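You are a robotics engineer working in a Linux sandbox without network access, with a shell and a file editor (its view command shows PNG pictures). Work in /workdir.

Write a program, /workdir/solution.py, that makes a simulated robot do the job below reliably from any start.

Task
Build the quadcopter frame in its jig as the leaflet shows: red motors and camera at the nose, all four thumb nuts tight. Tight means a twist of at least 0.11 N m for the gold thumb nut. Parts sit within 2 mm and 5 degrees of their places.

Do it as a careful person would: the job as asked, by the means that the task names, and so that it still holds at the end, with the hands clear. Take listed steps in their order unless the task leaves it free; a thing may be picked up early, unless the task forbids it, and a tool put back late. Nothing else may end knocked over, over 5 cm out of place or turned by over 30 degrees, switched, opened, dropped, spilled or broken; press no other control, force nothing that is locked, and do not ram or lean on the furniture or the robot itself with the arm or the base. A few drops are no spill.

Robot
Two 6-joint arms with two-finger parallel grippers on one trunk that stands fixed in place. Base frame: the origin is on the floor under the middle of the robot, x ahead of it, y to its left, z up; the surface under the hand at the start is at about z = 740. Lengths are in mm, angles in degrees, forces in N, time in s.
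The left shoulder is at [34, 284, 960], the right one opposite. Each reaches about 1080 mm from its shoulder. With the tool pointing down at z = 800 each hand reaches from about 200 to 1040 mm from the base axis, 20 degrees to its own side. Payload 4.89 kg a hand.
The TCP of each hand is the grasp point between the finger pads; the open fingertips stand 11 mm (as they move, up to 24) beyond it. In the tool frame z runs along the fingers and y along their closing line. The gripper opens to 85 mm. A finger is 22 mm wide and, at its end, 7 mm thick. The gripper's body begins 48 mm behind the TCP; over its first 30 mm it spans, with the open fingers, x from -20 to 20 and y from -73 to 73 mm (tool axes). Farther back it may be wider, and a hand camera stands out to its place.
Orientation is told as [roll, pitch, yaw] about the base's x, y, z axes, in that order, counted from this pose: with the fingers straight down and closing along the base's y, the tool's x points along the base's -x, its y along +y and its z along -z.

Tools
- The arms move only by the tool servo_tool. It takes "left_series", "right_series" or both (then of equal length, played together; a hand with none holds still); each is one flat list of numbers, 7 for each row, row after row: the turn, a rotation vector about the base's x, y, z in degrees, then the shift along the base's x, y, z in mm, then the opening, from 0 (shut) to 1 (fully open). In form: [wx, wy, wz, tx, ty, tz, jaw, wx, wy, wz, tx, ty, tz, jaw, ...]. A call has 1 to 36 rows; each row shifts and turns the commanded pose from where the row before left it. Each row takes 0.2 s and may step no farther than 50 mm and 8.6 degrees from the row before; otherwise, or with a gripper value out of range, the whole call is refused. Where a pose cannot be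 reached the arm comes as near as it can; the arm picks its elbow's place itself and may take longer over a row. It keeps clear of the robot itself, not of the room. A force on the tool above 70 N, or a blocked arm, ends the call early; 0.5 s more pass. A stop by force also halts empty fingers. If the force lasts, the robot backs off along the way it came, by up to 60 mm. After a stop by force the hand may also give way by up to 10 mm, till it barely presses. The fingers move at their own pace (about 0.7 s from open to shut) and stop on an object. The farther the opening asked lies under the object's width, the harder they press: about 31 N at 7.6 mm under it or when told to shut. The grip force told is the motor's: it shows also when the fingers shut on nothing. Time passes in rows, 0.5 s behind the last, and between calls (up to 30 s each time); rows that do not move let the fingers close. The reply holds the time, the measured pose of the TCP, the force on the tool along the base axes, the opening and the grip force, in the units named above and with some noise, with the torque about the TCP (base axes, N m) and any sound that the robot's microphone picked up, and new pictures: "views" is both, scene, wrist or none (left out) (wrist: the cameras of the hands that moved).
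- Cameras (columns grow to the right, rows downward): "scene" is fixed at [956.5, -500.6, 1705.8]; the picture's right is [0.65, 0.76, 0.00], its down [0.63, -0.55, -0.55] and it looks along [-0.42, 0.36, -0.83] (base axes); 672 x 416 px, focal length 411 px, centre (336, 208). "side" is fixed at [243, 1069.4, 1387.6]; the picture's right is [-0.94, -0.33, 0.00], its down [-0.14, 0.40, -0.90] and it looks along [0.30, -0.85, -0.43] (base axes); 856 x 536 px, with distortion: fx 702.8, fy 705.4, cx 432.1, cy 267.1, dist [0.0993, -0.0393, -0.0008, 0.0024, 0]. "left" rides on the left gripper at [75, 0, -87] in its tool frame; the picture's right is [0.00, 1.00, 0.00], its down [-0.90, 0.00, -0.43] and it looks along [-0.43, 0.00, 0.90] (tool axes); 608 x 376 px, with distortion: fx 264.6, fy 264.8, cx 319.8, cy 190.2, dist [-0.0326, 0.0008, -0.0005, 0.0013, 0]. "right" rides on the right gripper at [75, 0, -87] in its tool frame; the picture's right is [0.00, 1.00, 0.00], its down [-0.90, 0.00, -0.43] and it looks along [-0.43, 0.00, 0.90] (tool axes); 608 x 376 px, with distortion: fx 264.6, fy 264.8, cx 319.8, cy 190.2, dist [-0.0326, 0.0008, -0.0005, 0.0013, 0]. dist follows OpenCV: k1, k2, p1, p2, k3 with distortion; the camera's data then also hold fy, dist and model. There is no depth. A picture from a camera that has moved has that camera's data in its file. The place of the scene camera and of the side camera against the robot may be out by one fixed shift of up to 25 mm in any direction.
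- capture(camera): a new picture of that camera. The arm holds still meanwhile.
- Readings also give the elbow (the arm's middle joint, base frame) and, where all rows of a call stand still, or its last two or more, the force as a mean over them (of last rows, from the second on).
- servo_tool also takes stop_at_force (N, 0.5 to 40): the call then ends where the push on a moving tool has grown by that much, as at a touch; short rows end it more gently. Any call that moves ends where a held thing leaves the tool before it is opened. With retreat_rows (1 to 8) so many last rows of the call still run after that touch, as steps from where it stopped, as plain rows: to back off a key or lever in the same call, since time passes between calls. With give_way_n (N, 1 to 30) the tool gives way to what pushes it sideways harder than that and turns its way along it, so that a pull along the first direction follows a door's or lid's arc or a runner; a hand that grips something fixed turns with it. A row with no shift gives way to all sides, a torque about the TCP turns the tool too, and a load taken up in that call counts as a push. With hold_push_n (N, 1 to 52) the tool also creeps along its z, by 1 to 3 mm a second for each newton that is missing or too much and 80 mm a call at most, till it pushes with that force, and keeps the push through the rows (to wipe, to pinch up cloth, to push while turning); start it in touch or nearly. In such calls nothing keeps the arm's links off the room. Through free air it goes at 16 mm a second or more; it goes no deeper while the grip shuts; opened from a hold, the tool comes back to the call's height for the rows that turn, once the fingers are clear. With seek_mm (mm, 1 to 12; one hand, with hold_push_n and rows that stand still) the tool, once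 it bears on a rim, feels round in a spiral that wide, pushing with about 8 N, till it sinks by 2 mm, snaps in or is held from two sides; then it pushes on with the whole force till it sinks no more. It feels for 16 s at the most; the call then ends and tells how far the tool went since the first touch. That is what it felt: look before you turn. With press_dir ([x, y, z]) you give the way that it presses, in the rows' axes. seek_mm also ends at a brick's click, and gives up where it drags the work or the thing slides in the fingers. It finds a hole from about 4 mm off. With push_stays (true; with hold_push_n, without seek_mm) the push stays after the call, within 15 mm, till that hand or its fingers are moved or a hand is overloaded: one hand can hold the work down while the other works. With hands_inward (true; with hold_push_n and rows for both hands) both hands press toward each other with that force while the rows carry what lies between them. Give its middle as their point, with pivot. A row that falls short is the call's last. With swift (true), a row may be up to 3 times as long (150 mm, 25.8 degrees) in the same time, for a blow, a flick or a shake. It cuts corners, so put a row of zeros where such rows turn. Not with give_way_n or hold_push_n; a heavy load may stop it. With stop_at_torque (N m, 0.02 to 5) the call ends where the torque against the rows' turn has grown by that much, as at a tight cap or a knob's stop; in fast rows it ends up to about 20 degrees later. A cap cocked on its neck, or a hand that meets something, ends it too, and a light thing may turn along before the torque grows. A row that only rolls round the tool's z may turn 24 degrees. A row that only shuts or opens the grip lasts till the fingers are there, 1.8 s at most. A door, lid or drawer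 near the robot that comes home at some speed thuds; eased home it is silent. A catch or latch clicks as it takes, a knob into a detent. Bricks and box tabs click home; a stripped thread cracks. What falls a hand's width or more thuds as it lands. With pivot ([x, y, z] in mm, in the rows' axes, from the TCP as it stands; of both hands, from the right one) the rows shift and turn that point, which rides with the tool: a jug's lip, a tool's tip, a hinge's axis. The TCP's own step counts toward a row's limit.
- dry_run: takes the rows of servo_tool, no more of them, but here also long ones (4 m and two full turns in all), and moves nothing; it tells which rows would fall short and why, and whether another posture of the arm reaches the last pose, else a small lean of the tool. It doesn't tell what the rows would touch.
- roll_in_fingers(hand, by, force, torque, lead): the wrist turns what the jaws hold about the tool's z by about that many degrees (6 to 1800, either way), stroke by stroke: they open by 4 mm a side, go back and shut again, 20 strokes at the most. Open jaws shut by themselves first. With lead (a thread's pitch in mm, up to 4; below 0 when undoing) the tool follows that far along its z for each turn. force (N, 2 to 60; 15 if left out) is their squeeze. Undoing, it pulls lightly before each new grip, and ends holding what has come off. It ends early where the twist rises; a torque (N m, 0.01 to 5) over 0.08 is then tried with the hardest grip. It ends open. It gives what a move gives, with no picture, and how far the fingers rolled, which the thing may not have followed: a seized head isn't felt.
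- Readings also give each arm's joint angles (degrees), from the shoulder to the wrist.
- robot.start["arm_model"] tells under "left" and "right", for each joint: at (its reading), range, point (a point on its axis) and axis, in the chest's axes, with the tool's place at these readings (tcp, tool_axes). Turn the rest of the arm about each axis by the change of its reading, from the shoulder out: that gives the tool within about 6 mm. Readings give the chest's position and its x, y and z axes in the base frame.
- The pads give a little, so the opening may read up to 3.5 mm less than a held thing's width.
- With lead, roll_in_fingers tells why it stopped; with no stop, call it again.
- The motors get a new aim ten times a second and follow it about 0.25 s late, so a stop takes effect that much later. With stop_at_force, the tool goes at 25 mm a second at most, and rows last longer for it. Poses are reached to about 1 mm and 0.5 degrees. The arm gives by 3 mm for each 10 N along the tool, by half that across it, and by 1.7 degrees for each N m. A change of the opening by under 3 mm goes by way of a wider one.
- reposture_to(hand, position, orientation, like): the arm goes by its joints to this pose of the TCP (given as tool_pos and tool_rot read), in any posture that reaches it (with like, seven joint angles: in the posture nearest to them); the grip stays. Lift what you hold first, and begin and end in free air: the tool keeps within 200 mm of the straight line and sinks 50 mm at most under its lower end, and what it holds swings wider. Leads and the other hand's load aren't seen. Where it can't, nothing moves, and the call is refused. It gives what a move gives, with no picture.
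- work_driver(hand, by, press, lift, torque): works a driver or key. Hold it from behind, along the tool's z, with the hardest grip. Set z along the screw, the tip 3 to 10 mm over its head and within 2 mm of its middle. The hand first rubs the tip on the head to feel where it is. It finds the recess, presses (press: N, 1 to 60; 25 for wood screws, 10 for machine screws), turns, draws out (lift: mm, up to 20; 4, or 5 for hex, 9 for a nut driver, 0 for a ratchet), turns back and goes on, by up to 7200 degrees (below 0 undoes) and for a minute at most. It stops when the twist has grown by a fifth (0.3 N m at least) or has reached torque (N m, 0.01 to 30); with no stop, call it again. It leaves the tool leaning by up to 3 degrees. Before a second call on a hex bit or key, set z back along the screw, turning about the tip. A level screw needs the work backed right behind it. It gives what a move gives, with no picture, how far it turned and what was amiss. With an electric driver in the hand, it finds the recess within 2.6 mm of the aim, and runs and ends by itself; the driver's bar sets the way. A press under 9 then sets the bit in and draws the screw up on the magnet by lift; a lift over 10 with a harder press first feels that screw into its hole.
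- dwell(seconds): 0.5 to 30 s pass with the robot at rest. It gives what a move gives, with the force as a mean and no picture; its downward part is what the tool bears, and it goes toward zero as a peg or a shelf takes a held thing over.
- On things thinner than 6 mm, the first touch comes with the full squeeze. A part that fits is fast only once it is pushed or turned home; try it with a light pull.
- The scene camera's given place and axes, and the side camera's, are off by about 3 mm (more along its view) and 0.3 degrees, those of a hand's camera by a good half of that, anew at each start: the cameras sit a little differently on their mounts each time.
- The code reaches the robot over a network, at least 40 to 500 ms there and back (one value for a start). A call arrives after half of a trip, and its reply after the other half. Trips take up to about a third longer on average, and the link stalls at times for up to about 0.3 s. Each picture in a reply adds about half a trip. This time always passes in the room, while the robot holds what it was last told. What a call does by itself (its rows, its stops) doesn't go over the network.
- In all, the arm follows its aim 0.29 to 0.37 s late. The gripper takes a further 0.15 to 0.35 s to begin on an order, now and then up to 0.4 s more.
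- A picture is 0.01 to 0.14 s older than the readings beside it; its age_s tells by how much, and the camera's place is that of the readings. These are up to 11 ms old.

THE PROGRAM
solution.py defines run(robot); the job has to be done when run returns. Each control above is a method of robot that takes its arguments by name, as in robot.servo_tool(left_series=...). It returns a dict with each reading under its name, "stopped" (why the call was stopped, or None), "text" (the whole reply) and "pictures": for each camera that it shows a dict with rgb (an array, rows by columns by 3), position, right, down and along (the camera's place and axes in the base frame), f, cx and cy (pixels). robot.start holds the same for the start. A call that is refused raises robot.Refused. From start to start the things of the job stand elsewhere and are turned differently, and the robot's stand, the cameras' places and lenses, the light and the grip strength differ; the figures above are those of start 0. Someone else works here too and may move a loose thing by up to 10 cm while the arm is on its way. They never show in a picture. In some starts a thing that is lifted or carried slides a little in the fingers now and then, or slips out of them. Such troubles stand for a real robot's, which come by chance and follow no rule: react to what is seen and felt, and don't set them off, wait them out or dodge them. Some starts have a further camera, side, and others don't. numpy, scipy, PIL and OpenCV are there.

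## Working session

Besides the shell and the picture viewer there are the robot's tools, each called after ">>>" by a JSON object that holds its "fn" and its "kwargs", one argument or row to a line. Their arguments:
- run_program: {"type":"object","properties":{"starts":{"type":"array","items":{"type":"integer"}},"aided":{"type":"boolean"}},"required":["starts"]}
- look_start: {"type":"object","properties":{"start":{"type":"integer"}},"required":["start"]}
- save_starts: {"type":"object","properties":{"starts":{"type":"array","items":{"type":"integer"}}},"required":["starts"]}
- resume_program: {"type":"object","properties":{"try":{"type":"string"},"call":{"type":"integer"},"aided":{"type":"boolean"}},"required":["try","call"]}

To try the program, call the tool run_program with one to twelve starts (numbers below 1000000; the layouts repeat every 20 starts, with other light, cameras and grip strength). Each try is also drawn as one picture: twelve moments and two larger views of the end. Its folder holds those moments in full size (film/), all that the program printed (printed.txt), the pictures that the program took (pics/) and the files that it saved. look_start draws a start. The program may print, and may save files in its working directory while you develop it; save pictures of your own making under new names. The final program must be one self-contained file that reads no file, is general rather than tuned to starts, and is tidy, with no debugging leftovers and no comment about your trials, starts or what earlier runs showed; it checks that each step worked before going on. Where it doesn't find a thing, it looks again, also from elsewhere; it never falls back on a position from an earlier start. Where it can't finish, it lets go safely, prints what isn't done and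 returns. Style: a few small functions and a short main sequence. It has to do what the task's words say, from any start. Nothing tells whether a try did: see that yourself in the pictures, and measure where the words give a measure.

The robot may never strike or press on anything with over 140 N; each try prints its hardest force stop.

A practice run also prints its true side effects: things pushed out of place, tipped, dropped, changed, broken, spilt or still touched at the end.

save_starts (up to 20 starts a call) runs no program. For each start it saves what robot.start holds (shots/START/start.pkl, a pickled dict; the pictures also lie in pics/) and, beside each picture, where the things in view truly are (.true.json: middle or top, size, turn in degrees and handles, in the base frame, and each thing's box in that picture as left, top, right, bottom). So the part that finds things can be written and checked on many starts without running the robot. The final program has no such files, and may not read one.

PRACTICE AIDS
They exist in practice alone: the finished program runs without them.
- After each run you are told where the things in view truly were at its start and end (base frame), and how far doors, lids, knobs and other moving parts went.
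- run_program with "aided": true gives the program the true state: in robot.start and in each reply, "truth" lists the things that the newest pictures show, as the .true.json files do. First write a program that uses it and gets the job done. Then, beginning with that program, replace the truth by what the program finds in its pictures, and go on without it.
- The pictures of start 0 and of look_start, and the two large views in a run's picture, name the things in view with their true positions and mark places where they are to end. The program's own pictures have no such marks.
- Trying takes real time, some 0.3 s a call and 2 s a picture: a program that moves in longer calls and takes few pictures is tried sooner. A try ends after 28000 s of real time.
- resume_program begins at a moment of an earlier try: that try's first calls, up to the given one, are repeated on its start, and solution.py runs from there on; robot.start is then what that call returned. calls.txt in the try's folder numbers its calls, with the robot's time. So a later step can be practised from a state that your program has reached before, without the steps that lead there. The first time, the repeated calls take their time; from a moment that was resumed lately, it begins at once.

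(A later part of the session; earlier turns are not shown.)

```bash
cd /workdir && cat src/f_work.py
```

```text
# ---------------------------------------------------------------- picking up and setting down

FLAT_SIDED = (RED_ARM, BLUE_ARM, FLIGHT_STACK, TOP_DECK)
FREE_SPOTS = list(product((-60, 0, 60, 120), (220, 280, 340, 400)))


def seat_for(hand, kind, seat, held):
    """The hand's pose that puts a held part in its seat, with the wrist turned least."""
    poses = [hand.jig @ seat @ flat(yaw=turn) @ inv(held) for turn in kind.turns]
    return min(poses, key=lambda where: abs(hand.wrist(where)))


def resting(load, width):
    """The hand's pose over the ground when it sets a load down as nearly upright as it can."""
    angle = np.degrees(np.arctan2(-load.where[0, 2], load.where[2, 2]))
    lean = leaning(np.clip(angle, -35, 60))
    return at_height(lean, -min(apply(lean, load.points())[:, 2].min(), lowest_point(lean, width)))


def fitting_grip(bench, part, seat):
    """The hand and grip that best take a part straight to its seat; None if there are none."""
    def merit(hand, grip):
        here, there = part.where @ grip.where, seat_for(hand, part.kind, seat, inv(grip.where))
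        wrists = abs(hand.wrist(here)), abs(hand.wrist(there))
        room = bench.room(hand, hand.within_wrist(here), grip.width)
        if (room < 0.3 or wrists[1] > hand.wrist_limit - 3
                or not hand.reaches(at_height(there, CARRY_HEIGHT))):
            return -np.inf
        return (min(room, 8) + 0.3 * min(room, 25) - 0.02 * wrists[0] - 0.01 * wrists[1]
                - 4 * (wrists[0] > hand.wrist_limit) - 3 * grip.where[2, 3]
                + 30 * (hand.side == bench.side_of(here)))

    best = max(product(bench.hands.values(), part.kind.grips), key=lambda pair: merit(*pair))
    return best if tilt_of(part.where) < 0.1 and merit(*best) > -np.inf else None


def righting_grip(bench, part):
    """The hand and grip that best set a part upright on a free spot."""
    def cost(grip):
        there = resting(Part(part.kind, inv(grip.where)), grip.width)
        left = Part(part.kind, there @ inv(grip.where))
        lever = norm(apply(inv(grip.where), part.kind.mark)[:2])
        return (np.interp(tilt_of(left.where), (0, 20, 45, 110, 135), (0, 5, 40, 55, 95))
                + 1.6 * left.points()[:, 2].min() + 0.1 * lever + 16 / grip.overlap
                + (tilt_of(part.where @ grip.where) / 20) ** 2 + (tilt_of(there) / 30) ** 2)

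    side = bench.side_of(part.where @ pose(part.kind.mark))
    grips = [grip for pinch in part.kind.pinches for grip in from_all_round(*pinch)
             if tilt_of(part.where @ grip.where) < 62]
    for grip, hand in product(sorted(grips, key=cost), (bench.hands[side], bench.hands[-side])):
        if (clearance(grip.where, grip.width + 3, part.kind.shape.skin) > 0
                and bench.room(hand, hand.within_wrist(part.where @ grip.where), grip.width) > 0.3):
            return hand, grip
    raise Trouble(f"the {part.kind.name} lies where no hand can grip it")


def look_again(hand, part, within):
    """The part measured anew from close by."""
    shifts = (0, -8, 8, -16, 16, -24, 24) if part.kind.shape is ARM else (0, -4, 4)
    seen = best_fit([hand.look()], part.kind, [part.where @ flat(x) for x in shifts])
    log("SEEN", fmt(inv(part.where) @ seen.where), round(seen.support, 2))
    if seen.support < 0.55 or apart(seen.where, part.where) > within:
        raise Trouble(f"the {part.kind.name} is not where it was seen")
    return seen


def reach_for(bench, hand, part, grip):
    """Brings the open fingers round a part, looking at it on the way. Returns it as seen."""
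    def short_of_it(distance):
        return hand.within_wrist(part.where @ grip.where) @ flat(z=distance)

    bench.hand_on(hand.side).jaw = grip.width + JAW_ROOM
    bench.travel(hand, short_of_it(APPROACH))
    part = look_again(hand, part, 10)
    hand.go(short_of_it(36), step=6)
    hand.ease(short_of_it(26))
    if not hand.creep(short_of_it(5), 3, 5):
        raise Trouble(f"the fingers met something beside the {part.kind.name}")
    if grip in part.kind.grips:
        part = look_again(hand, part, 4)
    hand.creep(short_of_it(0), 1, 4)
    return part


def pick(bench, hand, part, grip):
    log("GRIP", part.kind.name, hand.name, fmt(part.where), fmt(grip.where), grip.width, "lean", round(tilt_of(part.where @ grip.where)), "room", round(bench.room(hand, part.where @ grip.where, grip.width), 1))
    part = reach_for(bench, hand, part, grip)
    hand.set_jaw(0)
    held = inv(hand.pose) @ part.where
    if grip in part.kind.grips:
        if part.kind in FLAT_SIDED:
            held = flat(yaw=-yaw_of(held @ grip.where)) @ held
        held[1, 3] = 0
    hand.load = Part(part.kind, held)
    hand.go(flat(z=15) @ hand.aim, step=5)
    if abs(hand.opening - grip.width) > 4:
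        raise Trouble(f"the {part.kind.name} was not gripped as meant")


def let_go(hand):
    hand.set_jaw(max(hand.jaw, min(hand.opening + 10, FULL_OPENING)))
    hand.load = None
    hand.go(hand.aim @ flat(z=12), step=4)
    hand.go(hand.aim @ flat(z=45))


def lower_onto_mat(bench, hand):
    """Lowers the held part onto a free spot of the mat."""
    rest, points = resting(hand.load, hand.opening), hand.load.points()[::7]
    taken = KDTree(bench.obstacles()[:, :2])

    def merit(where):
        space = taken.query(apply(where, points)[:, :2])[0].min()
        return (min(space, 45) + 5 * min(bench.room(hand, where, hand.opening), 20)
                - 0.03 * norm(where[:2, 3]) - 0.1 * max(abs(hand.wrist(where)) - 120, 0))

    goal = max((hand.within_wrist(flat(*bench.jig[:3, 3] + (x, y * hand.side, 0), yaw) @ rest)
                for x, y in FREE_SPOTS for yaw in range(0, 360, 45)), key=merit)
    log("SET DOWN", fmt(goal), "part tilt", round(tilt_of(goal @ hand.load.where)))
    bench.travel(hand, flat(z=50) @ goal)
    if hand.creep(flat(z=8) @ goal, 4, 3):
        hand.creep(flat(z=-3) @ goal, 1, 3)


def free_hand(bench, hand):
    """Sets down what the hand still holds, and draws it back."""
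    try:
        if hand.load:
            lower_onto_mat(bench, hand)
    except Trouble as trouble:
        if hand.load:
            raise
        print(f"A part fell: {trouble}.")
    let_go(hand)


# ---------------------------------------------------------------- building

NUT_HEIGHT = 12.0
SNUG = 0.07
TIGHT = (0.15, 0.135, 0.125, 0.12, 0.115)
STRAIGHT = (0.4, 0.45, 0.5, 0.6, 0.7)
PROBES = [(0, 0)] + [(radius * np.cos(angle), radius * np.sin(angle))
                     for radius in (1.3, 2.5) for angle in np.radians((0, 180, 60, 240, 120, 300))]


def check_load(hand):
    """Measures how the part lies in the fingers. One that has slid may have tilted too."""
    kind, view = hand.load.kind, hand.look()
    expected = view.hand @ hand.load.where
    spread = (3, 3, 0.02, 0.02, 0.02, 0.05 if kind in FLAT_SIDED else 2)
    seen = best_fit([view], kind, [expected], spread)
    log("HELD", fmt(inv(view.hand) @ seen.where @ inv(hand.load.where)), round(seen.support, 2))
    if seen.support < 0.4 or apart(seen.where, expected) > 1.5:
        raise Trouble(f"the {kind.name} has slid in the fingers")
    hand.load = Part(kind, inv(view.hand) @ seen.where)


def push_for(kind):
    """The most force for a held part. An arm is held far from its hole and would tip."""
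    return 3.5 if kind.shape is ARM else 8


def enter(hand, above):
    """Feels the held part onto the studs' tips; `above` is the hand's pose as it reaches them."""
    depth = 1.1 if hand.load.kind is THUMB_NUT else 3
    for probe in PROBES[:1] + PROBES:
        aim = flat(*probe) @ above
        hand.ease(flat(z=2) @ aim)
        hand.creep(flat(z=-4.5) @ aim, 0.6, push_for(hand.load.kind))
        log("ENTER", np.array(probe), (hand.pose - above)[:3, 3], hand.force)
        if hand.pose[2, 3] < above[2, 3] - depth:
            return
        hand.go(at_height(hand.aim, above[2, 3] + 3), step=2)
    raise Trouble(f"the {hand.load.kind.name} did not go onto the studs")


def slide_home(hand, goal):
    """Slides the held part down the studs, and feels around where it catches on a pin."""
    for probe in PROBES[:7]:
        aim = flat(*0.75 * np.array(probe)) @ goal
        if any(probe):
            hand.ease(at_height(aim, hand.aim[2, 3] - 1))
        if hand.aim[2, 3] > goal[2, 3] + 9:
            hand.creep(flat(z=8) @ aim, 2, push_for(hand.load.kind))
        if hand.aim[2, 3] < goal[2, 3] + 9:
            hand.creep(flat(z=-2) @ aim, 0.8, push_for(hand.load.kind))
        log("HOME", np.array(probe), (hand.pose - goal)[:3, 3], hand.force)
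        if hand.pose[2, 3] < goal[2, 3] + 1.3:
            return
        hand.go(flat(z=3) @ hand.aim, step=1.5)
    hand.go(at_height(goal, hand.aim[2, 3]), flat(z=50) @ goal, step=3)
    raise Trouble(f"the {hand.load.kind.name} did not slide down to its seat")


def run_down(hand):
    """Turns a nut lightly, by five and a half turns or till it is snug."""
    for _ in range(3):
        hand.roll(660, SNUG)
        if hand.stopped:
            break


def screw_on(hand, goal):
    """Runs the held nut down, not yet snug, and feels its height; if wrong, takes it off again."""
    top = (goal @ hand.load.where)[2, 3] + NUT_HEIGHT
    load, hand.load = hand.load, None
    run_down(hand)
    hand.go(flat(z=20) @ hand.aim, step=4)
    hand.set_jaw(4)
    gap = hand.feel(at_height(hand.aim, top), 4) - top
    log("NUT TOP", gap)
    hand.go(flat(z=5) @ hand.aim, step=4)
    if gap > 1.5:
        hand.set_jaw(THUMB_NUT.grips[0].width + JAW_ROOM)
        hand.creep(at_height(hand.aim, goal[2, 3] + gap), 1, 4)
        for _ in range(4):
            hand.roll(-720, TIGHT[0])
            if hand.opening < THUMB_NUT.grips[0].width + 2:
                hand.load, hand.jaw = load, 0
                break
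    if abs(gap) > 1.5:
        raise Trouble("a thumb nut did not go down to the deck")


def in_seat(views, kind, where):
    """The part as the views show it in its seat; None if it isn't there."""
    part = best_fit(views, kind, [where])
    log("PLACED", kind.name, len(views), fmt(inv(where) @ part.where), round(part.support, 2))
    turned = abs(yaw_of(inv(where) @ part.where))
    return part if part.support > 0.5 and apart(part.where, where) < 2 and turned < 5 else None


def is_seated(bench, hand, kind, where):
    """Looks at a fitted part from where the hand is and, in doubt, from all round."""
    return bool(in_seat([hand.look()], kind, where)
                or in_seat(bench.look_around(apply(where, kind.mark)), kind, where))


def install(bench, hand, seat):
    """Puts the held part over its studs and down in its seat, and checks that it stays there."""
    kind, rise = hand.load.kind, flat(z=STUD_TOP - seat[2, 3])
    check_load(hand)
    bench.travel(hand, flat(z=12) @ rise @ seat_for(hand, kind, seat, hand.load.where))
    check_load(hand)
    goal = seat_for(hand, kind, seat, hand.load.where)
    enter(hand, rise @ goal)
    if kind is THUMB_NUT:
        screw_on(hand, goal)
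    else:
        slide_home(hand, flat(*(hand.aim - goal)[:2, 3]) @ goal)
        let_go(hand)
        if not is_seated(bench, hand, kind, hand.jig @ seat):
            raise Trouble(f"the {kind.name} is not in its seat")
    bench.fitted.append(Part(kind, hand.jig @ seat))


def fit(bench, kind, seat):
    """Fits a part. One that lies badly, slides or falls is set on the mat and taken anew."""
    part = bench.take(kind, seat)
    for _ in range(10):
        hand, grip = fitting_grip(bench, part, seat) or righting_grip(bench, part)
        try:
            pick(bench, hand, part, grip)
            if grip in kind.grips:
                install(bench, hand, seat)
                return True
        except Trouble as trouble:
            print(f"Trying again: {trouble}.")
            log("TROUBLE", trouble)
        free_hand(bench, hand)
        part = bench.search(kind, hand.pose @ flat(z=-57) @ inv(grip.where))
    raise Trouble(f"the {kind.name} could not be fitted")


def tighten(bench, kind, seat):
    """Turns a nut home with a deep grip, then tries its twist with the fingers clear of the deck.

    Where the fingers slip before they reach a twist, the next lower one will do.
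    """
    hand, grip = bench.hands[bench.side_of(bench.jig @ seat)], kind.grips[0]
    where = hand.neutral((hand.jig @ seat)[:3, 3], UP) @ flat(yaw=90)
    for _ in range(3):
        reach_for(bench, hand, Part(kind, where), grip)
        run_down(hand)
        hand.creep(at_height(hand.aim, where[2, 3] + 0.6 + tip_depth(grip.width)), 1, 4)
        hand.roll(300, TIGHT[0])
        hand.go(flat(z=2.5) @ hand.aim)
        tight = any(hand.roll(120, torque) for torque in TIGHT)
        let_go(hand)
        if tight:
            return True
    return False


def skew(hand, kind, where):
    """The angle by which the frame, or an arm's motor, stands aside; NaN if it isn't seen."""
    part = best_fit([hand.look()], kind, [where])
    x, y, _ = apply(inv(where), part.mark())
    angle = yaw_of(inv(where) @ part.where) if kind is FRAME else np.degrees(np.arctan2(y, x))
    log("SKEW", kind.name[0], round(hand.jaw), round(angle, 2), fmt(inv(where) @ part.where)[[0, 1, 5]], round(part.support, 2))
    return angle if part.support > 0.35 else np.nan


def was_straight(bench, kind, seat, limit):
    """Whether a fitted part is straight. If not, the hand grips it and turns it back."""
    hand = bench.hand_on(bench.side_of(bench.jig @ seat))
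    where, grip = hand.jig @ seat, kind.grips[0]
    hand.jaw = grip.width + JAW_ROOM
    bench.travel(hand, flat(z=APPROACH) @ where @ grip.where)
    if abs(skew(hand, kind, where)) < limit:
        return True
    hand.ease(flat(z=40) @ where @ grip.where)
    if hand.creep(where @ grip.where, 3, 4):
        hand.set_jaw(0)
        for _ in range(8):
            angle = skew(hand, kind, where)
            back = where @ flat(yaw=-0.7 * np.nan_to_num(angle)) @ inv(where)
            if not (abs(angle) > 0.25 and hand.creep(back @ hand.aim, 0.5, 8)):
                break
    let_go(hand)
    return False


def square_up(bench, kind, seat):
    """Straightens the frame in the jig and the arms on the frame, till all of them stay so."""
    places = [(kind, seat)] + ARMS[::-1]
    return any(all([was_straight(bench, *place, limit) for place in places]) for limit in STRAIGHT)


ARMS = [(RED_ARM, flat(-38, 20, 23, 130)), (BLUE_ARM, flat(38, 20, 23, 50)),
        (RED_ARM, flat(-38, -20, 23, -130)), (BLUE_ARM, flat(38, -20, 23, -50))]
BODY = [(FLIGHT_STACK, flat(0, 0, 29)), (CAMERA, flat(-38, 0, 31, 180)), (TAIL, flat(38, 0, 31)),
        (TOP_DECK, flat(0, 0, 57.5))]
NUTS = [(THUMB_NUT, flat(*seat[:2, 3], 60)) for _, seat in ARMS]
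WHOLE = [(FRAME, BODY[-1][1])]
# Turning the nuts turns the frame within its play, and an arm that is still loose stays behind.
STAGES = [(fit, ARMS + BODY + NUTS[::-1]), (square_up, WHOLE), (tighten, NUTS[:1]),
          (square_up, WHOLE), (tighten, NUTS[:0:-1]), (square_up, WHOLE)]
STEPS = [(work, kind, seat) for work, places in STAGES for kind, seat in places]


def title(work, kind, seat):
    return f"{work.__name__} the {kind.name} at ({seat[0, 3]:.0f}, {seat[1, 3]:.0f})"


def withdraw(bench, hand):
    """Frees a hand and takes it clear of the work."""
    try:
        if hand.load or hand.jaw == 0:
            free_hand(bench, hand)
        bench.park(hand)
    except (Trouble, hand.robot.Refused) as trouble:
        hand.set_jaw(FULL_OPENING)
        print(f"The {hand.name} hand is not parked: {trouble}.")


def run(robot):
    bench, done = Bench(robot), {title(*step): False for step in STEPS}
    try:
        bench.survey()
        log("LOOSE", len(bench.loose), [f"{part.kind.name[:4]} {part.support:.2f}" for part in bench.loose])
        for work, kind, seat in STEPS:
            done[title(work, kind, seat)] = work(bench, kind, seat)
    except (Trouble, robot.Refused) as trouble:
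        print(f"Stopped: {trouble}.")
        log("STOPPED", trouble)
    for hand in sorted(bench.hands.values(), key=lambda one: one.aim[2, 3]):
        withdraw(bench, hand)
    if all(done.values()):
        print("The frame is built and its four thumb nuts are tight.")
    else:
        print("Not done:", "; ".join(step for step in done if not done[step]))
```

```bash
cd /workdir && cat src/e_bench.py
```

```text
# ---------------------------------------------------------------- the bench

STUD_TOP = 66.0
JAW_ROOM = 11.0
APPROACH = 55.0
CARRY_HEIGHT = TABLE + 108
SURVEY_HEIGHT = TABLE + 320
SURVEY_SPOTS = [(-130, 300), (10, 340), (140, 300)]
FURTHER_SPOTS = [(70, 150), (-60, 60), (-170, 150), (-80, 470), (190, 430)]
CALIBRATION_POSES = [flat(z=110, yaw=yaw) @ pose((25 + 1.3 * lean, aside, 0), (0, lean, 0))
                     for yaw, lean, aside in ((-125, 0, -70), (-75, -20, -70), (-25, 0, 70),
                                              (25, 0, -70), (75, -20, 70), (125, 0, 70))]


def hidden_by(view, points, spot):
    """Whether the spot is pictured within the outline of these points."""
    outline = cv2.convexHull(view.pixels(points).astype(np.float32))
    return cv2.pointPolygonTest(outline, tuple(view.pixels(spot)), False) > 0


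class Bench:
    """What is known of the jig, the leaflet and the parts, and the hands' ways among them."""

    def __init__(self, robot):
        self.hands = {1: Hand(robot, "left"), -1: Hand(robot, "right")}
        self.jig = self.leaflet = None
        self.fixtures, self.loose, self.fitted = [], [], []

    def before_leaflet(self, where):
        """The pose drawn toward the robot till the hand can turn and pass the leaflet."""
        if self.leaflet is None or where[2, 3] > SURVEY_HEIGHT - 10:
            return where
        excess = max((inv(self.leaflet) @ where)[0, 3] + 75, 0)
        return pose(-excess * self.leaflet[:3, 0]) @ where

    def travel(self, hand, goal):
        """Moves a hand up, across and down to the goal. A load that leans is carried higher."""
        leans = hand.load and max(tilt_of(hand.aim), tilt_of(goal)) > 10
        z = max(hand.aim[2, 3], goal[2, 3], CARRY_HEIGHT + (90 if leans else 0))
        start, end = at_height(hand.aim, z), at_height(goal, z)
        hand.go(start, self.before_leaflet(start), self.before_leaflet(end), end, goal,
                step=20 if hand.load else 40)

    def park(self, hand):
        goal = flat(400, 470 * hand.side, SURVEY_HEIGHT)
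        if apart(hand.aim, goal) > 10:
            self.travel(hand, goal)

    def hand_on(self, side):
        """The hand of that side, with the other one out of its way."""
        self.park(self.hands[-side])
        return self.hands[side]

    def side_of(self, where):
        return 1 if where[1, 3] > self.jig[1, 3] else -1

    def look_from(self, hand, where):
        hand.jaw = FULL_OPENING
        self.travel(hand, where)
        return hand.look()

    def find_jig(self, hand):
        area = (250, -550), (1100, 550)
        for x, y in ((520, 0), (680, 100), (420, -100), (600, -200)):
            view = self.look_from(hand, flat(x, y, SURVEY_HEIGHT))
            for _ in range(3):
                board = largest_patch(view, WOOD, TABLE + 10, *area)
                if cv2.contourArea(board) < 8000:
                    break
                x, y = cv2.minAreaRect(board)[0]
                view = self.look_from(hand, flat(x - 20, y, SURVEY_HEIGHT))
                jig = jig_in(view, largest_patch(view, WOOD, TABLE + 10, *area))
                if jig is not None:
                    return jig
        raise Trouble("the jig was not found")

    def find_leaflet(self, hand):
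        for x, y in ((60, 0), (100, 100), (100, -100), (0, 0)):
            spot = (*(self.jig[:2, 3] + (x, y)), SURVEY_HEIGHT)
            leaflet = leaflet_in(self.look_from(hand, pose(spot, (0, -20, 0))), self.jig)
            if leaflet is not None:
                return leaflet
        raise Trouble("the leaflet, which the hands must avoid, was not found")

    def feel_height(self, hand):
        """The table's height, from a light touch on the jig's board."""
        hand.jaw = 20
        board = self.jig @ flat(0, 95 * hand.side, 10)
        self.travel(hand, flat(z=46) @ board)
        height = hand.feel(board, 14)
        if not hand.stopped:
            raise Trouble("the jig's board was not felt")
        return height - 10

    def calibrate(self, hand):
        """Finds the camera's true pose on the hand, and the jig's exact pose."""
        self.travel(hand, self.jig @ CALIBRATION_POSES[0])
        hand.set_jaw(FULL_OPENING)
        views = []
        for where in CALIBRATION_POSES:
            hand.go(self.jig @ where)
            views.append(hand.look())

        def place(values):
            hand.eye = hand.told_eye @ pose(values[:3], values[3:6])
            for view in views:
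                view.eye = hand.eye
            return self.jig @ flat(values[6], values[7], 0, values[8])

        spread = (5, 5, 5, 0.5, 0.5, 0.5, 9, 9, 5)
        hand.jig = place(fit_edges(views, JIG, place, spread, (12, 9, 6, 3, 2, 2)))
        log("CAL", fmt(hand.jig), fmt(inv(hand.told_eye) @ hand.eye), [round(view.support(JIG, hand.jig), 2) for view in views])
        if np.mean([view.support(JIG, hand.jig) for view in views]) < 0.7:
            raise Trouble(f"the {hand.name} camera could not be calibrated on the jig")
        self.jig = hand.jig

    def survey(self):
        for hand in self.hands.values():
            hand.go(at_height(hand.aim, max(hand.aim[2, 3], SURVEY_HEIGHT)))
        hand = self.hand_on(-1)
        self.jig = self.find_jig(hand)
        self.leaflet = self.find_leaflet(hand)
        self.jig = at_height(self.jig, self.feel_height(hand))
        for side in (-1, 1):
            self.calibrate(self.hand_on(side))
            for x, y in SURVEY_SPOTS:
                self.list_parts(x, y * side)
        for side, (x, y) in product((1, -1), FURTHER_SPOTS):
            if any(len(self.listed(kind)) < count for kind, count in KIT.items()):
                self.list_parts(x, y * side)
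        studs = [(x, y, z) for x, y in STUDS for z in range(24, int(STUD_TOP) + 1, 6)]
        self.fixtures = [apply(self.jig, [*JIG.skin, *studs]), apply(self.leaflet, LEAFLET.skin)]

    def list_parts(self, x, y):
        """Lists the parts that are seen from a spot beside the jig."""
        view = self.look_down(self.jig[:2, 3] + (x, y))
        for kind in KIT:
            for part in self.sightings(view, kind):
                self.note(part)

    def listed(self, kind):
        return [part for part in self.loose if part.kind is kind]

    def look_down(self, spot):
        """A view from high above a spot."""
        where = flat(*spot, SURVEY_HEIGHT)
        hand = self.hand_on(self.side_of(where))
        hand.go(at_height(hand.aim, SURVEY_HEIGHT), step=40)
        return self.look_from(hand, where)

    def look_around(self, spot):
        """Close views of a spot from four sides."""
        hand, views = self.hand_on(self.side_of(pose(spot))), []
        for yaw in (-135, -45, 45, 135):
            where = hand.neutral(np.r_[spot[:2], CARRY_HEIGHT], UP) @ flat(yaw=yaw) @ flat(-25)
            where = hand.within_reach(where)
            if clearance(where, FULL_OPENING, self.obstacles()) < 15:
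                where = self.before_leaflet(where)
            views.append(self.look_from(hand, where))
        return views

    def ground_at(self, point):
        """The height of the mat or of the jig's board."""
        on_board = np.abs(apply(inv(self.jig), point)[:2]).max() < 137
        return self.jig[2, 3] + 10 * on_board

    def levels(self, kind, point):
        """The heights at which a part can lie there. The deck may lie on its rest."""
        return self.ground_at(point) + np.array([14, 0] if kind is TOP_DECK else [0])

    def is_grain(self, view, spot):
        """Whether a golden patch is just the pale grain of the jig's board."""
        ring = view.pixels(spot + [[(3 * x, 3 * y, 0) for x, y in CORNERS]])
        pale = sample(np.abs(view.tints), ring).mean() < 0.55
        return pale and hidden_by(view, apply(self.jig, JIG.corners), spot)

    def patches_in(self, view, kind):
        """The patches on the bench that could be the mark of a part of this kind."""
        for spot in patches(view, kind.colour, kind.mark_radius, TABLE + kind.mark[2]):
            x, y = spot[:2] - self.jig[:2, 3]
            on_leaflet = hidden_by(view, apply(self.leaflet, LEAFLET.corners), spot)
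            grain = kind is THUMB_NUT and self.is_grain(view, spot)
            if -260 < x < 430 and abs(y) < 620 and not on_leaflet and not grain:
                yield spot

    def sightings(self, view, kind):
        """The parts of a kind that a view shows lying upright."""
        for spot in self.patches_in(view, kind):
            marks = [view.on_level(view.pixels(spot), level + kind.mark[2])
                     for level in self.levels(kind, spot)]
            part = max((best_fit([view], kind, likely_poses(view, kind, mark)) for mark in marks),
                       key=lambda fit: fit.support)
            if part.support > 0.65 and view.shows(part.points()).mean() > 0.85:
                yield part

    def note(self, part):
        """Lists a part, unless a better sighting is listed in the same place."""
        def rank(one):
            return one.kind is not THUMB_NUT, one.support

        def covers(one, other):
            return norm((one.points() - other.mark())[:, :2], axis=1).min() < 9

        rivals = [other for other in self.loose if covers(other, part) or covers(part, other)]
        if all(rank(part) > rank(other) for other in rivals):
            self.loose = [other for other in self.loose if other not in rivals] + [part]

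    def take(self, kind, seat):
        """Takes a part of this kind off the list, best from the side of its seat."""
        side, parts = self.side_of(self.jig @ seat), self.listed(kind)
        if parts:
            part = max(parts, key=lambda one: one.support + 0.2 * (self.side_of(one.where) == side))
            self.loose.remove(part)
        else:
            part = self.search(kind, self.jig @ flat(y=300 * side))
        if kind is TOP_DECK:
            self.fixtures.append(part.points() - 10 * UP)
        return part

    def is_listed(self, view, kind, spot):
        """Whether a patch belongs to a listed part. The arms' plugs are yellow like the nuts."""
        parts = self.loose + self.fitted
        marks = [part.mark() for part in parts if part.kind.colour is kind.colour]
        if kind is THUMB_NUT:
            marks += [apply(part.where, ARM_PLUG) for part in parts if part.kind.shape is ARM]
        return any(norm(view.on_level(view.pixels(spot), mark[2]) - mark) < kind.mark_radius
                   for mark in marks)

    def search(self, kind, last):
        """Finds a part that isn't listed, however it lies, beginning where it was last."""
        def distance(spot):
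            return norm(spot[:2] - apply(last, kind.mark)[:2])

        lookouts = [self.jig[:2, 3] + (x, y * side)
                    for side in self.hands for x, y in SURVEY_SPOTS + FURTHER_SPOTS]
        for lookout in [last[:2, 3] - (40, 0)] + sorted(lookouts, key=distance):
            view = self.look_down(lookout)
            for spot in sorted(self.patches_in(view, kind), key=distance):
                if not self.is_listed(view, kind, spot):
                    ray = view.on_level(view.pixels(spot), TABLE + np.arange(0, 90, 2)[:, None])
                    part = stray_part(self.look_around(spot), kind, ray, last)
                    log("STRAY", kind.name, spot, fmt(part.where), round(part.support, 2))
                    if part.support > (0.55 if kind in (CAMERA, TAIL) else 0.65):
                        return self.settled(part)
        raise Trouble(f"no loose {kind.name} was found")

    def settled(self, part):
        """The part laid exactly level where it was measured as nearly so."""
        middle = part.points().mean(0)
        for level in self.levels(part.kind, part.mark()):
            where = flat(*part.where[:2, 3], level, yaw_of(part.where))
            shift = norm(Part(part.kind, where).points().mean(0) - middle)
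            if tilt_of(part.where) < 4 and shift < 2:
                part.where = where
        return part

    def obstacles(self):
        """Points on the jig, the leaflet, the deck's rest and the listed parts."""
        return np.vstack(self.fixtures + [part.points() for part in self.loose + self.fitted])

    def room(self, hand, where, width):
        """How far a hand that grips there keeps from other things; -1 if it can't go there."""
        points, joints = self.obstacles(), hand.wrist_joints(where)
        possible = (hand.reaches(where) and hand.reaches(where @ flat(z=APPROACH))
                    and lowest_point(where, width) > self.ground_at(where[:3, 3]) - 0.6
                    and min(*joints[:, 1] * hand.side, where[1, 3] * hand.side) > -260
                    and norm(points[:, None] - joints, axis=2).min() > 90)
        return clearance(where, width + JAW_ROOM, points) if possible else -1
```

```bash
cd /workdir && cat src/c_search.py
```

```text
# ---------------------------------------------------------------- searching in pictures

TABLE = 740.0
LEVEL, ANY_WAY = (5, 5, 0.02, 0.02, 0.02, 5), (5, 5, 5, 10, 10, 10)


@dataclass
class Colour:
    """A range of hues and of their strength."""
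    hues: tuple
    least: float
    most: float = np.inf

    def mask(self, view):
        low, high = self.hues
        hue, strength = np.angle(view.tints, deg=True), np.abs(view.tints)
        vivid = (self.least <= strength) & (strength < self.most) & (view.opponent[..., 0] > 25)
        return (vivid & ((hue - low) % 360 <= high - low)) * view.open


RED, ORANGE, GOLD = Colour((-25, 20), 0.25), Colour((30, 62), 0.55), Colour((64, 105), 0.2)
GREEN, BLUE = Colour((110, 170), 0.15), Colour((212, 255), 0.3)
WOOD, GREY = Colour((42, 70), 0.22, 0.65), Colour((0, 360), 0, 0.1)


@dataclass(eq=False)
class Grip:
    """The hand's pose in a part's frame, the width gripped, and how far the pads overlap it."""
    where: np.ndarray
    width: float
    overlap: float = 8.0


def from_above(width, tips, yaws, x=0.0):
    """Upright grips with the fingertips at the height `tips`."""
    return [Grip(flat(x, 0, tips + tip_depth(width), yaw), width) for yaw in yaws]


def from_all_round(width, middle, yaws, roll=0):
    """Grips at any lean that close on a point, with the pads' middles or their corners."""
    for yaw, lean in product(yaws, range(-180, 180, 15)):
        turned = flat(*middle, yaw) @ pose(turn=(roll, 0, 0)) @ leaning(lean)
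        for aside, depth in product((-6, 0, 6), (1, 4, 8)):
            where = turned @ pose((aside, 0, tip_depth(width) - depth))
            yield Grip(where, width, min(depth, 11 - abs(aside)))


@dataclass(eq=False)
class Kind:
    """A sort of part. Its mark is a round patch of colour; `turns` leave its shape the same.

    It is fitted with one of its `grips`, and set upright with one of its `pinches`.
    """
    name: str
    shape: Shape
    colour: Colour
    mark: tuple
    mark_radius: float
    grips: list
    pinches: list
    turns: tuple = (0,)


ACROSS, ALONG, ANY_TURN = (0, 180), (90, 270), tuple(range(0, 360, 15))
ARM_PLUG = (43, 0, 9)
BAR_PINCHES = [(54, (0, 0, 13), ACROSS), (16, (0, 21, 13), ALONG), (16, (0, -21, 13), ALONG)]
RED_ARM = Kind("red motor arm", ARM, RED, (113, 0, 18), 18, from_above(13, 1, [0], 58),
               [(13, (64, 0, 3), ACROSS), (33, (113, 0, 18), ANY_TURN[::2])])
BLUE_ARM = replace(RED_ARM, name="blue motor arm", colour=BLUE)
FLIGHT_STACK = Kind("flight stack", STACK, GREEN, (0, 0, 19), 21, from_above(40, 5, ACROSS),
                    [(40, (0, 0, 14), ACROSS + ALONG), (54, (37, 0, 1), ACROSS),
                     (54, (-37, 0, 1), ACROSS)], ACROSS)
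CAMERA = Kind("camera mount", CAMERA_MOUNT, GREEN, (4, 0, 14), 22, from_above(54, 11, ACROSS),
              [(36, (10, 0, 12), ALONG), *BAR_PINCHES])
TAIL = Kind("tail mount", TAIL_MOUNT, ORANGE, (6, 0, 14), 24, from_above(54, 11, ACROSS),
            [(40, (12, 0, 11), ALONG), *BAR_PINCHES])
TOP_DECK = Kind("top deck", DECK, GREY, (0, 0, 3), 32,
                from_above(54, -6, ACROSS) + from_above(54, 0.3, ACROSS),
                [(54, (x, 0, 1), ACROSS) for x in (-25, 0, 25)], ACROSS)
THUMB_NUT = Kind("thumb nut", NUT, GOLD, (0, 0, 7), 8, from_above(15, 3.5, ANY_TURN),
                 [(15, (0, 0, 6.5), ANY_TURN), (12, (0, 0, 6), ACROSS, 90)], ANY_TURN)
FRAME = replace(TOP_DECK, name="frame", shape=NUTS_ON_DECK)
KIT = {RED_ARM: 2, BLUE_ARM: 2, FLIGHT_STACK: 1, CAMERA: 1, TAIL: 1, TOP_DECK: 1, THUMB_NUT: 4}


def patches(view, colour, radius, z):
    """The middles of the patches of about that radius at the height z."""
    reach = 1.4 * (view.camera[2, 3] - z)
    x, y = np.mgrid[-reach:reach:radius / 4, -reach:reach:radius / 4]
    grid = np.dstack([x + view.camera[0, 3], y + view.camera[1, 3], np.full_like(x, z)])
    coloured = sample(colour.mask(view), view.pixels(grid))
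    answer = cv2.GaussianBlur(coloured, (0, 0), 2.4) - cv2.GaussianBlur(coloured, (0, 0), 5.5)
    return grid[(answer > 0.18) & (answer == cv2.dilate(answer, np.ones((11, 11))))]


def largest_patch(view, colour, z, low, high):
    """The corners of a colour's largest patch at the height z, between two corners of an area."""
    rows, columns = view.rgb.shape[:2]
    points = view.on_level(np.mgrid[:columns, :rows].T, z)[..., :2].astype(np.float32)
    mask = (colour.mask(view) * ((low < points) & (points < high)).all(-1)).astype(np.uint8)
    for operation in (cv2.MORPH_CLOSE, cv2.MORPH_OPEN):
        mask = cv2.morphologyEx(mask, operation, np.ones((3, 3)))
    contours, _ = cv2.findContours(mask, cv2.RETR_EXTERNAL, cv2.CHAIN_APPROX_NONE)
    outlines = [points[contour[:, 0, 1], contour[:, 0, 0]] for contour in contours]
    largest = max(outlines, key=cv2.contourArea, default=points[0, :1])
    return cv2.approxPolyDP(cv2.convexHull(largest), 6, True)[:, 0]


def likely_poses(view, kind, spot):
    """The few level poses, with the part's mark near the spot, that suit the edges best."""
    rims = kind.shape.rims[::len(kind.shape.rims) // 150 + 1]
    points, along = rims[:, [0, 1, 5]] - kind.mark, rims[:, [3, 2, 4]] * (-1, 1, 0)
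    yaws = np.arange(0, 360 / len(kind.turns), 200 / norm(points[:, :2], axis=1).max())
    reach = 0.4 * kind.mark_radius * view.focal[0] / norm(spot - view.camera[:3, 3])
    shifts = np.mgrid[-reach:reach:11j, -reach:reach:11j].reshape(2, -1).T
    scores = np.zeros((len(yaws), len(shifts)))
    for score, yaw in zip(scores, yaws):
        pixels = view.pixels(apply(flat(*spot, yaw), points))
        ahead = unit(view.pixels(apply(flat(*spot, yaw), points + along)) - pixels) @ (1, -1j)
        score[:] = -(sample(view.edge_field, pixels + shifts[:, None]) @ (1, 1j) @ ahead ** 2).real
    best = scores.max(1)
    peaks = np.flatnonzero((best >= np.roll(best, 1)) & (best >= np.roll(best, -1)))
    for turn in peaks[np.argsort(-best[peaks])][:3]:
        if best[turn] > max(0.7 * best.max(), 0.2 * len(points)):
            moved = view.on_level(view.pixels(spot) + shifts[scores[turn].argmax()], spot[2])
            yield flat(*moved, yaws[turn]) @ pose(np.negative(kind.mark))


def likeness(views, kind, count=80):
    """A rating of turns and places of a part's mark, by the colours and edges under its rims."""
    chosen = np.random.default_rng(0).choice(len(kind.shape.corners), count, replace=False)
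    points = kind.shape.corners[chosen] - kind.mark
    along = np.tile(kind.shape.rims[:, [3, 2, 4]] * (-1, 1, 0), (2, 1))[chosen]
    maps = []
    for view in views:
        light = view.opponent[..., 0] / np.median(view.opponent[view.open > 0, 0])
        carbon = np.clip(2.4 - 3 * light, 0, 1) * view.open * (kind.shape in (ARM, STACK, DECK))
        layers = np.dstack([np.maximum(carbon, kind.colour.mask(view)), view.edge_field])
        maps.append(cv2.GaussianBlur(layers, (0, 0), 0.7) + cv2.GaussianBlur(layers, (0, 0), 3))

    def rate(turns, places):
        placed = np.vstack([points, points + along]) @ turns.transpose(0, 2, 1) + places[:, None]
        rating = 0.05 * np.minimum(placed[..., 2].min(1) + 1 - TABLE, 0)
        for view, layers in zip(views, maps):
            pixels, ahead = np.split(view.pixels(placed), 2, axis=1)
            found, direction = sample(layers, pixels), unit(ahead - pixels) @ (1, -1j)
            edges = -(found[..., 1:] @ (1, 1j) * direction ** 2).real
            rating += (found[..., 0] + 2 * edges).mean(1) / len(views)
        return rating

    return rate


def tumbled_poses(views, kind, spot, count=300):
    """Some likely poses of a part that lies any way up, with its mark near the spot."""
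    random, rate = np.random.default_rng(0), likeness(views, kind)
    turns = Rotation.random(20 * count, random).as_matrix()
    places = spot + random.normal(0, kind.mark_radius / 6, (len(turns), 3))
    best = np.argsort(-rate(turns, places))[:count]
    turns, places = turns[best], places[best]
    ratings = rate(turns, places)
    levers = norm(np.abs(kind.shape.corners - kind.mark).max(0) * (1 - np.eye(3)), axis=1)
    for step in np.geomspace(0.3, 0.04, 80) * kind.mark_radius:
        nudges = Rotation.from_rotvec(random.normal(0, step, (count, 3)) / levers).as_matrix()
        moved = places + random.normal(0, step, (count, 3)) * (0.5, 0.5, 1)
        tried = rate(turns @ nudges, moved)
        won = tried > ratings
        turns[won], places[won], ratings[won] = (turns @ nudges)[won], moved[won], tried[won]
    found = []
    for best in np.argsort(-ratings):
        where = pose(places[best], turn_of(turns[best])) @ inv(pose(kind.mark))
        if len(found) < 6 and all(unlike(other @ flat(yaw=turn), where) > 20
                                  for other in found for turn in kind.turns):
            found.append(where)
    return found


@dataclass(eq=False)
class Part:
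    """A part as it was seen: its pose, and the share of its outline that the edges bore out."""
    kind: Kind
    where: np.ndarray
    support: float = 1.0

    def points(self):
        return apply(self.where, self.kind.shape.skin)

    def mark(self):
        return apply(self.where, self.kind.mark)


def best_fit(views, kind, guesses, spread=LEVEL):
    """The part as measured from the guess that turns out best."""
    best = Part(kind, np.eye(4), -1.0)
    if kind is THUMB_NUT:
        spread = (*spread[:5], 0.01)
    for guess in guesses:
        part = Part(kind, *measure(views, kind.shape, guess, spread))
        if part.support > best.support + 0.02:
            best = part
        if part.support > 0.88:
            break
    return best


def true_way_up(views, kind, where):
    """A nut and the camera mount look much the same upside down, but one piece stands higher."""
    def rise(piece):
        return fit_edges(views, piece, lambda z: where @ flat(z=z[0]), [3], (3, 3, 2, 2))[0]

    if kind is CAMERA:
        where, _ = measure(views, CAMERA_BAR, where, ANY_WAY, kind.mark)
        if rise(CAMERA_HOUSING) > 1:
            return where @ pose((0, 0, 26), (180, 0, 0))
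    if kind is THUMB_NUT and tilt_of(where) < 45 and rise(NUT_MOUTH) > 0.5:
        return where @ pose((0, 0, 13), (180, 0, 0))
    return where


def stray_part(views, kind, ray, last):
    """A part that lies any way up with its mark on a ray. In doubt it lies as it was last."""
    agreement = sum(sample(kind.colour.mask(view), view.pixels(ray[None]))[0] for view in views)
    spot = np.average(ray, axis=0, weights=agreement ** 6 + 1e-6)
    turns = [turn_of(last)]
    if kind is THUMB_NUT:
        turns = [(0, 0, 0)] + [90 * flat(yaw=yaw)[:3, 0] for yaw in range(0, 360, 30)]
    guesses = [pose(spot, turn) @ inv(pose(kind.mark)) for turn in turns]
    if kind is not THUMB_NUT:
        guesses += tumbled_poses(views, kind, spot)
    fits = [Part(kind, *measure(views, kind.shape, guess, ANY_WAY, kind.mark)) for guess in guesses]
    part = max(fits, key=lambda fit: fit.support + 0.03 * fit.where[:3, 2] @ last[:3, 2])
    return replace(part, where=true_way_up(views, kind, part.where))


def jig_in(view, board):
    """The jig's pose, given its board's corners; None unless its edges and red arrow are there."""
    (x, y), _, yaw = cv2.minAreaRect(board)
    for quarter in range(0, 360, 90):
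        guess = flat(x, y, TABLE, yaw + quarter)
        where, support = measure([view], JIG, guess, (9, 9, 5, 0.3, 0.3, 5))
        arrow = sample(RED.mask(view), view.pixels(apply(where, [[(-54, -3, 23), (-54, 3, 23)]])))
        if support > 0.65 and arrow.max() > 0.5:
            return flat(*where[:3, 3], yaw_of(where))
    return None


def leaflet_in(view, jig):
    """The middle of the leaflet's front edge, x pointing to its back; None if it isn't seen."""
    x, y, z = jig[:3, 3]
    corners = largest_patch(view, GREY, z, (x + 140, y - 480), (x + 400, y + 480))
    for one, other in zip(corners, np.roll(corners, -1, 0)):
        dx, dy = other - one
        if dy < 0 and abs(np.hypot(dx, dy) - LEAFLET_WIDTH) < 25:
            return flat(*(one + other) / 2, z, np.degrees(np.arctan2(dx, -dy)))
    return None
```

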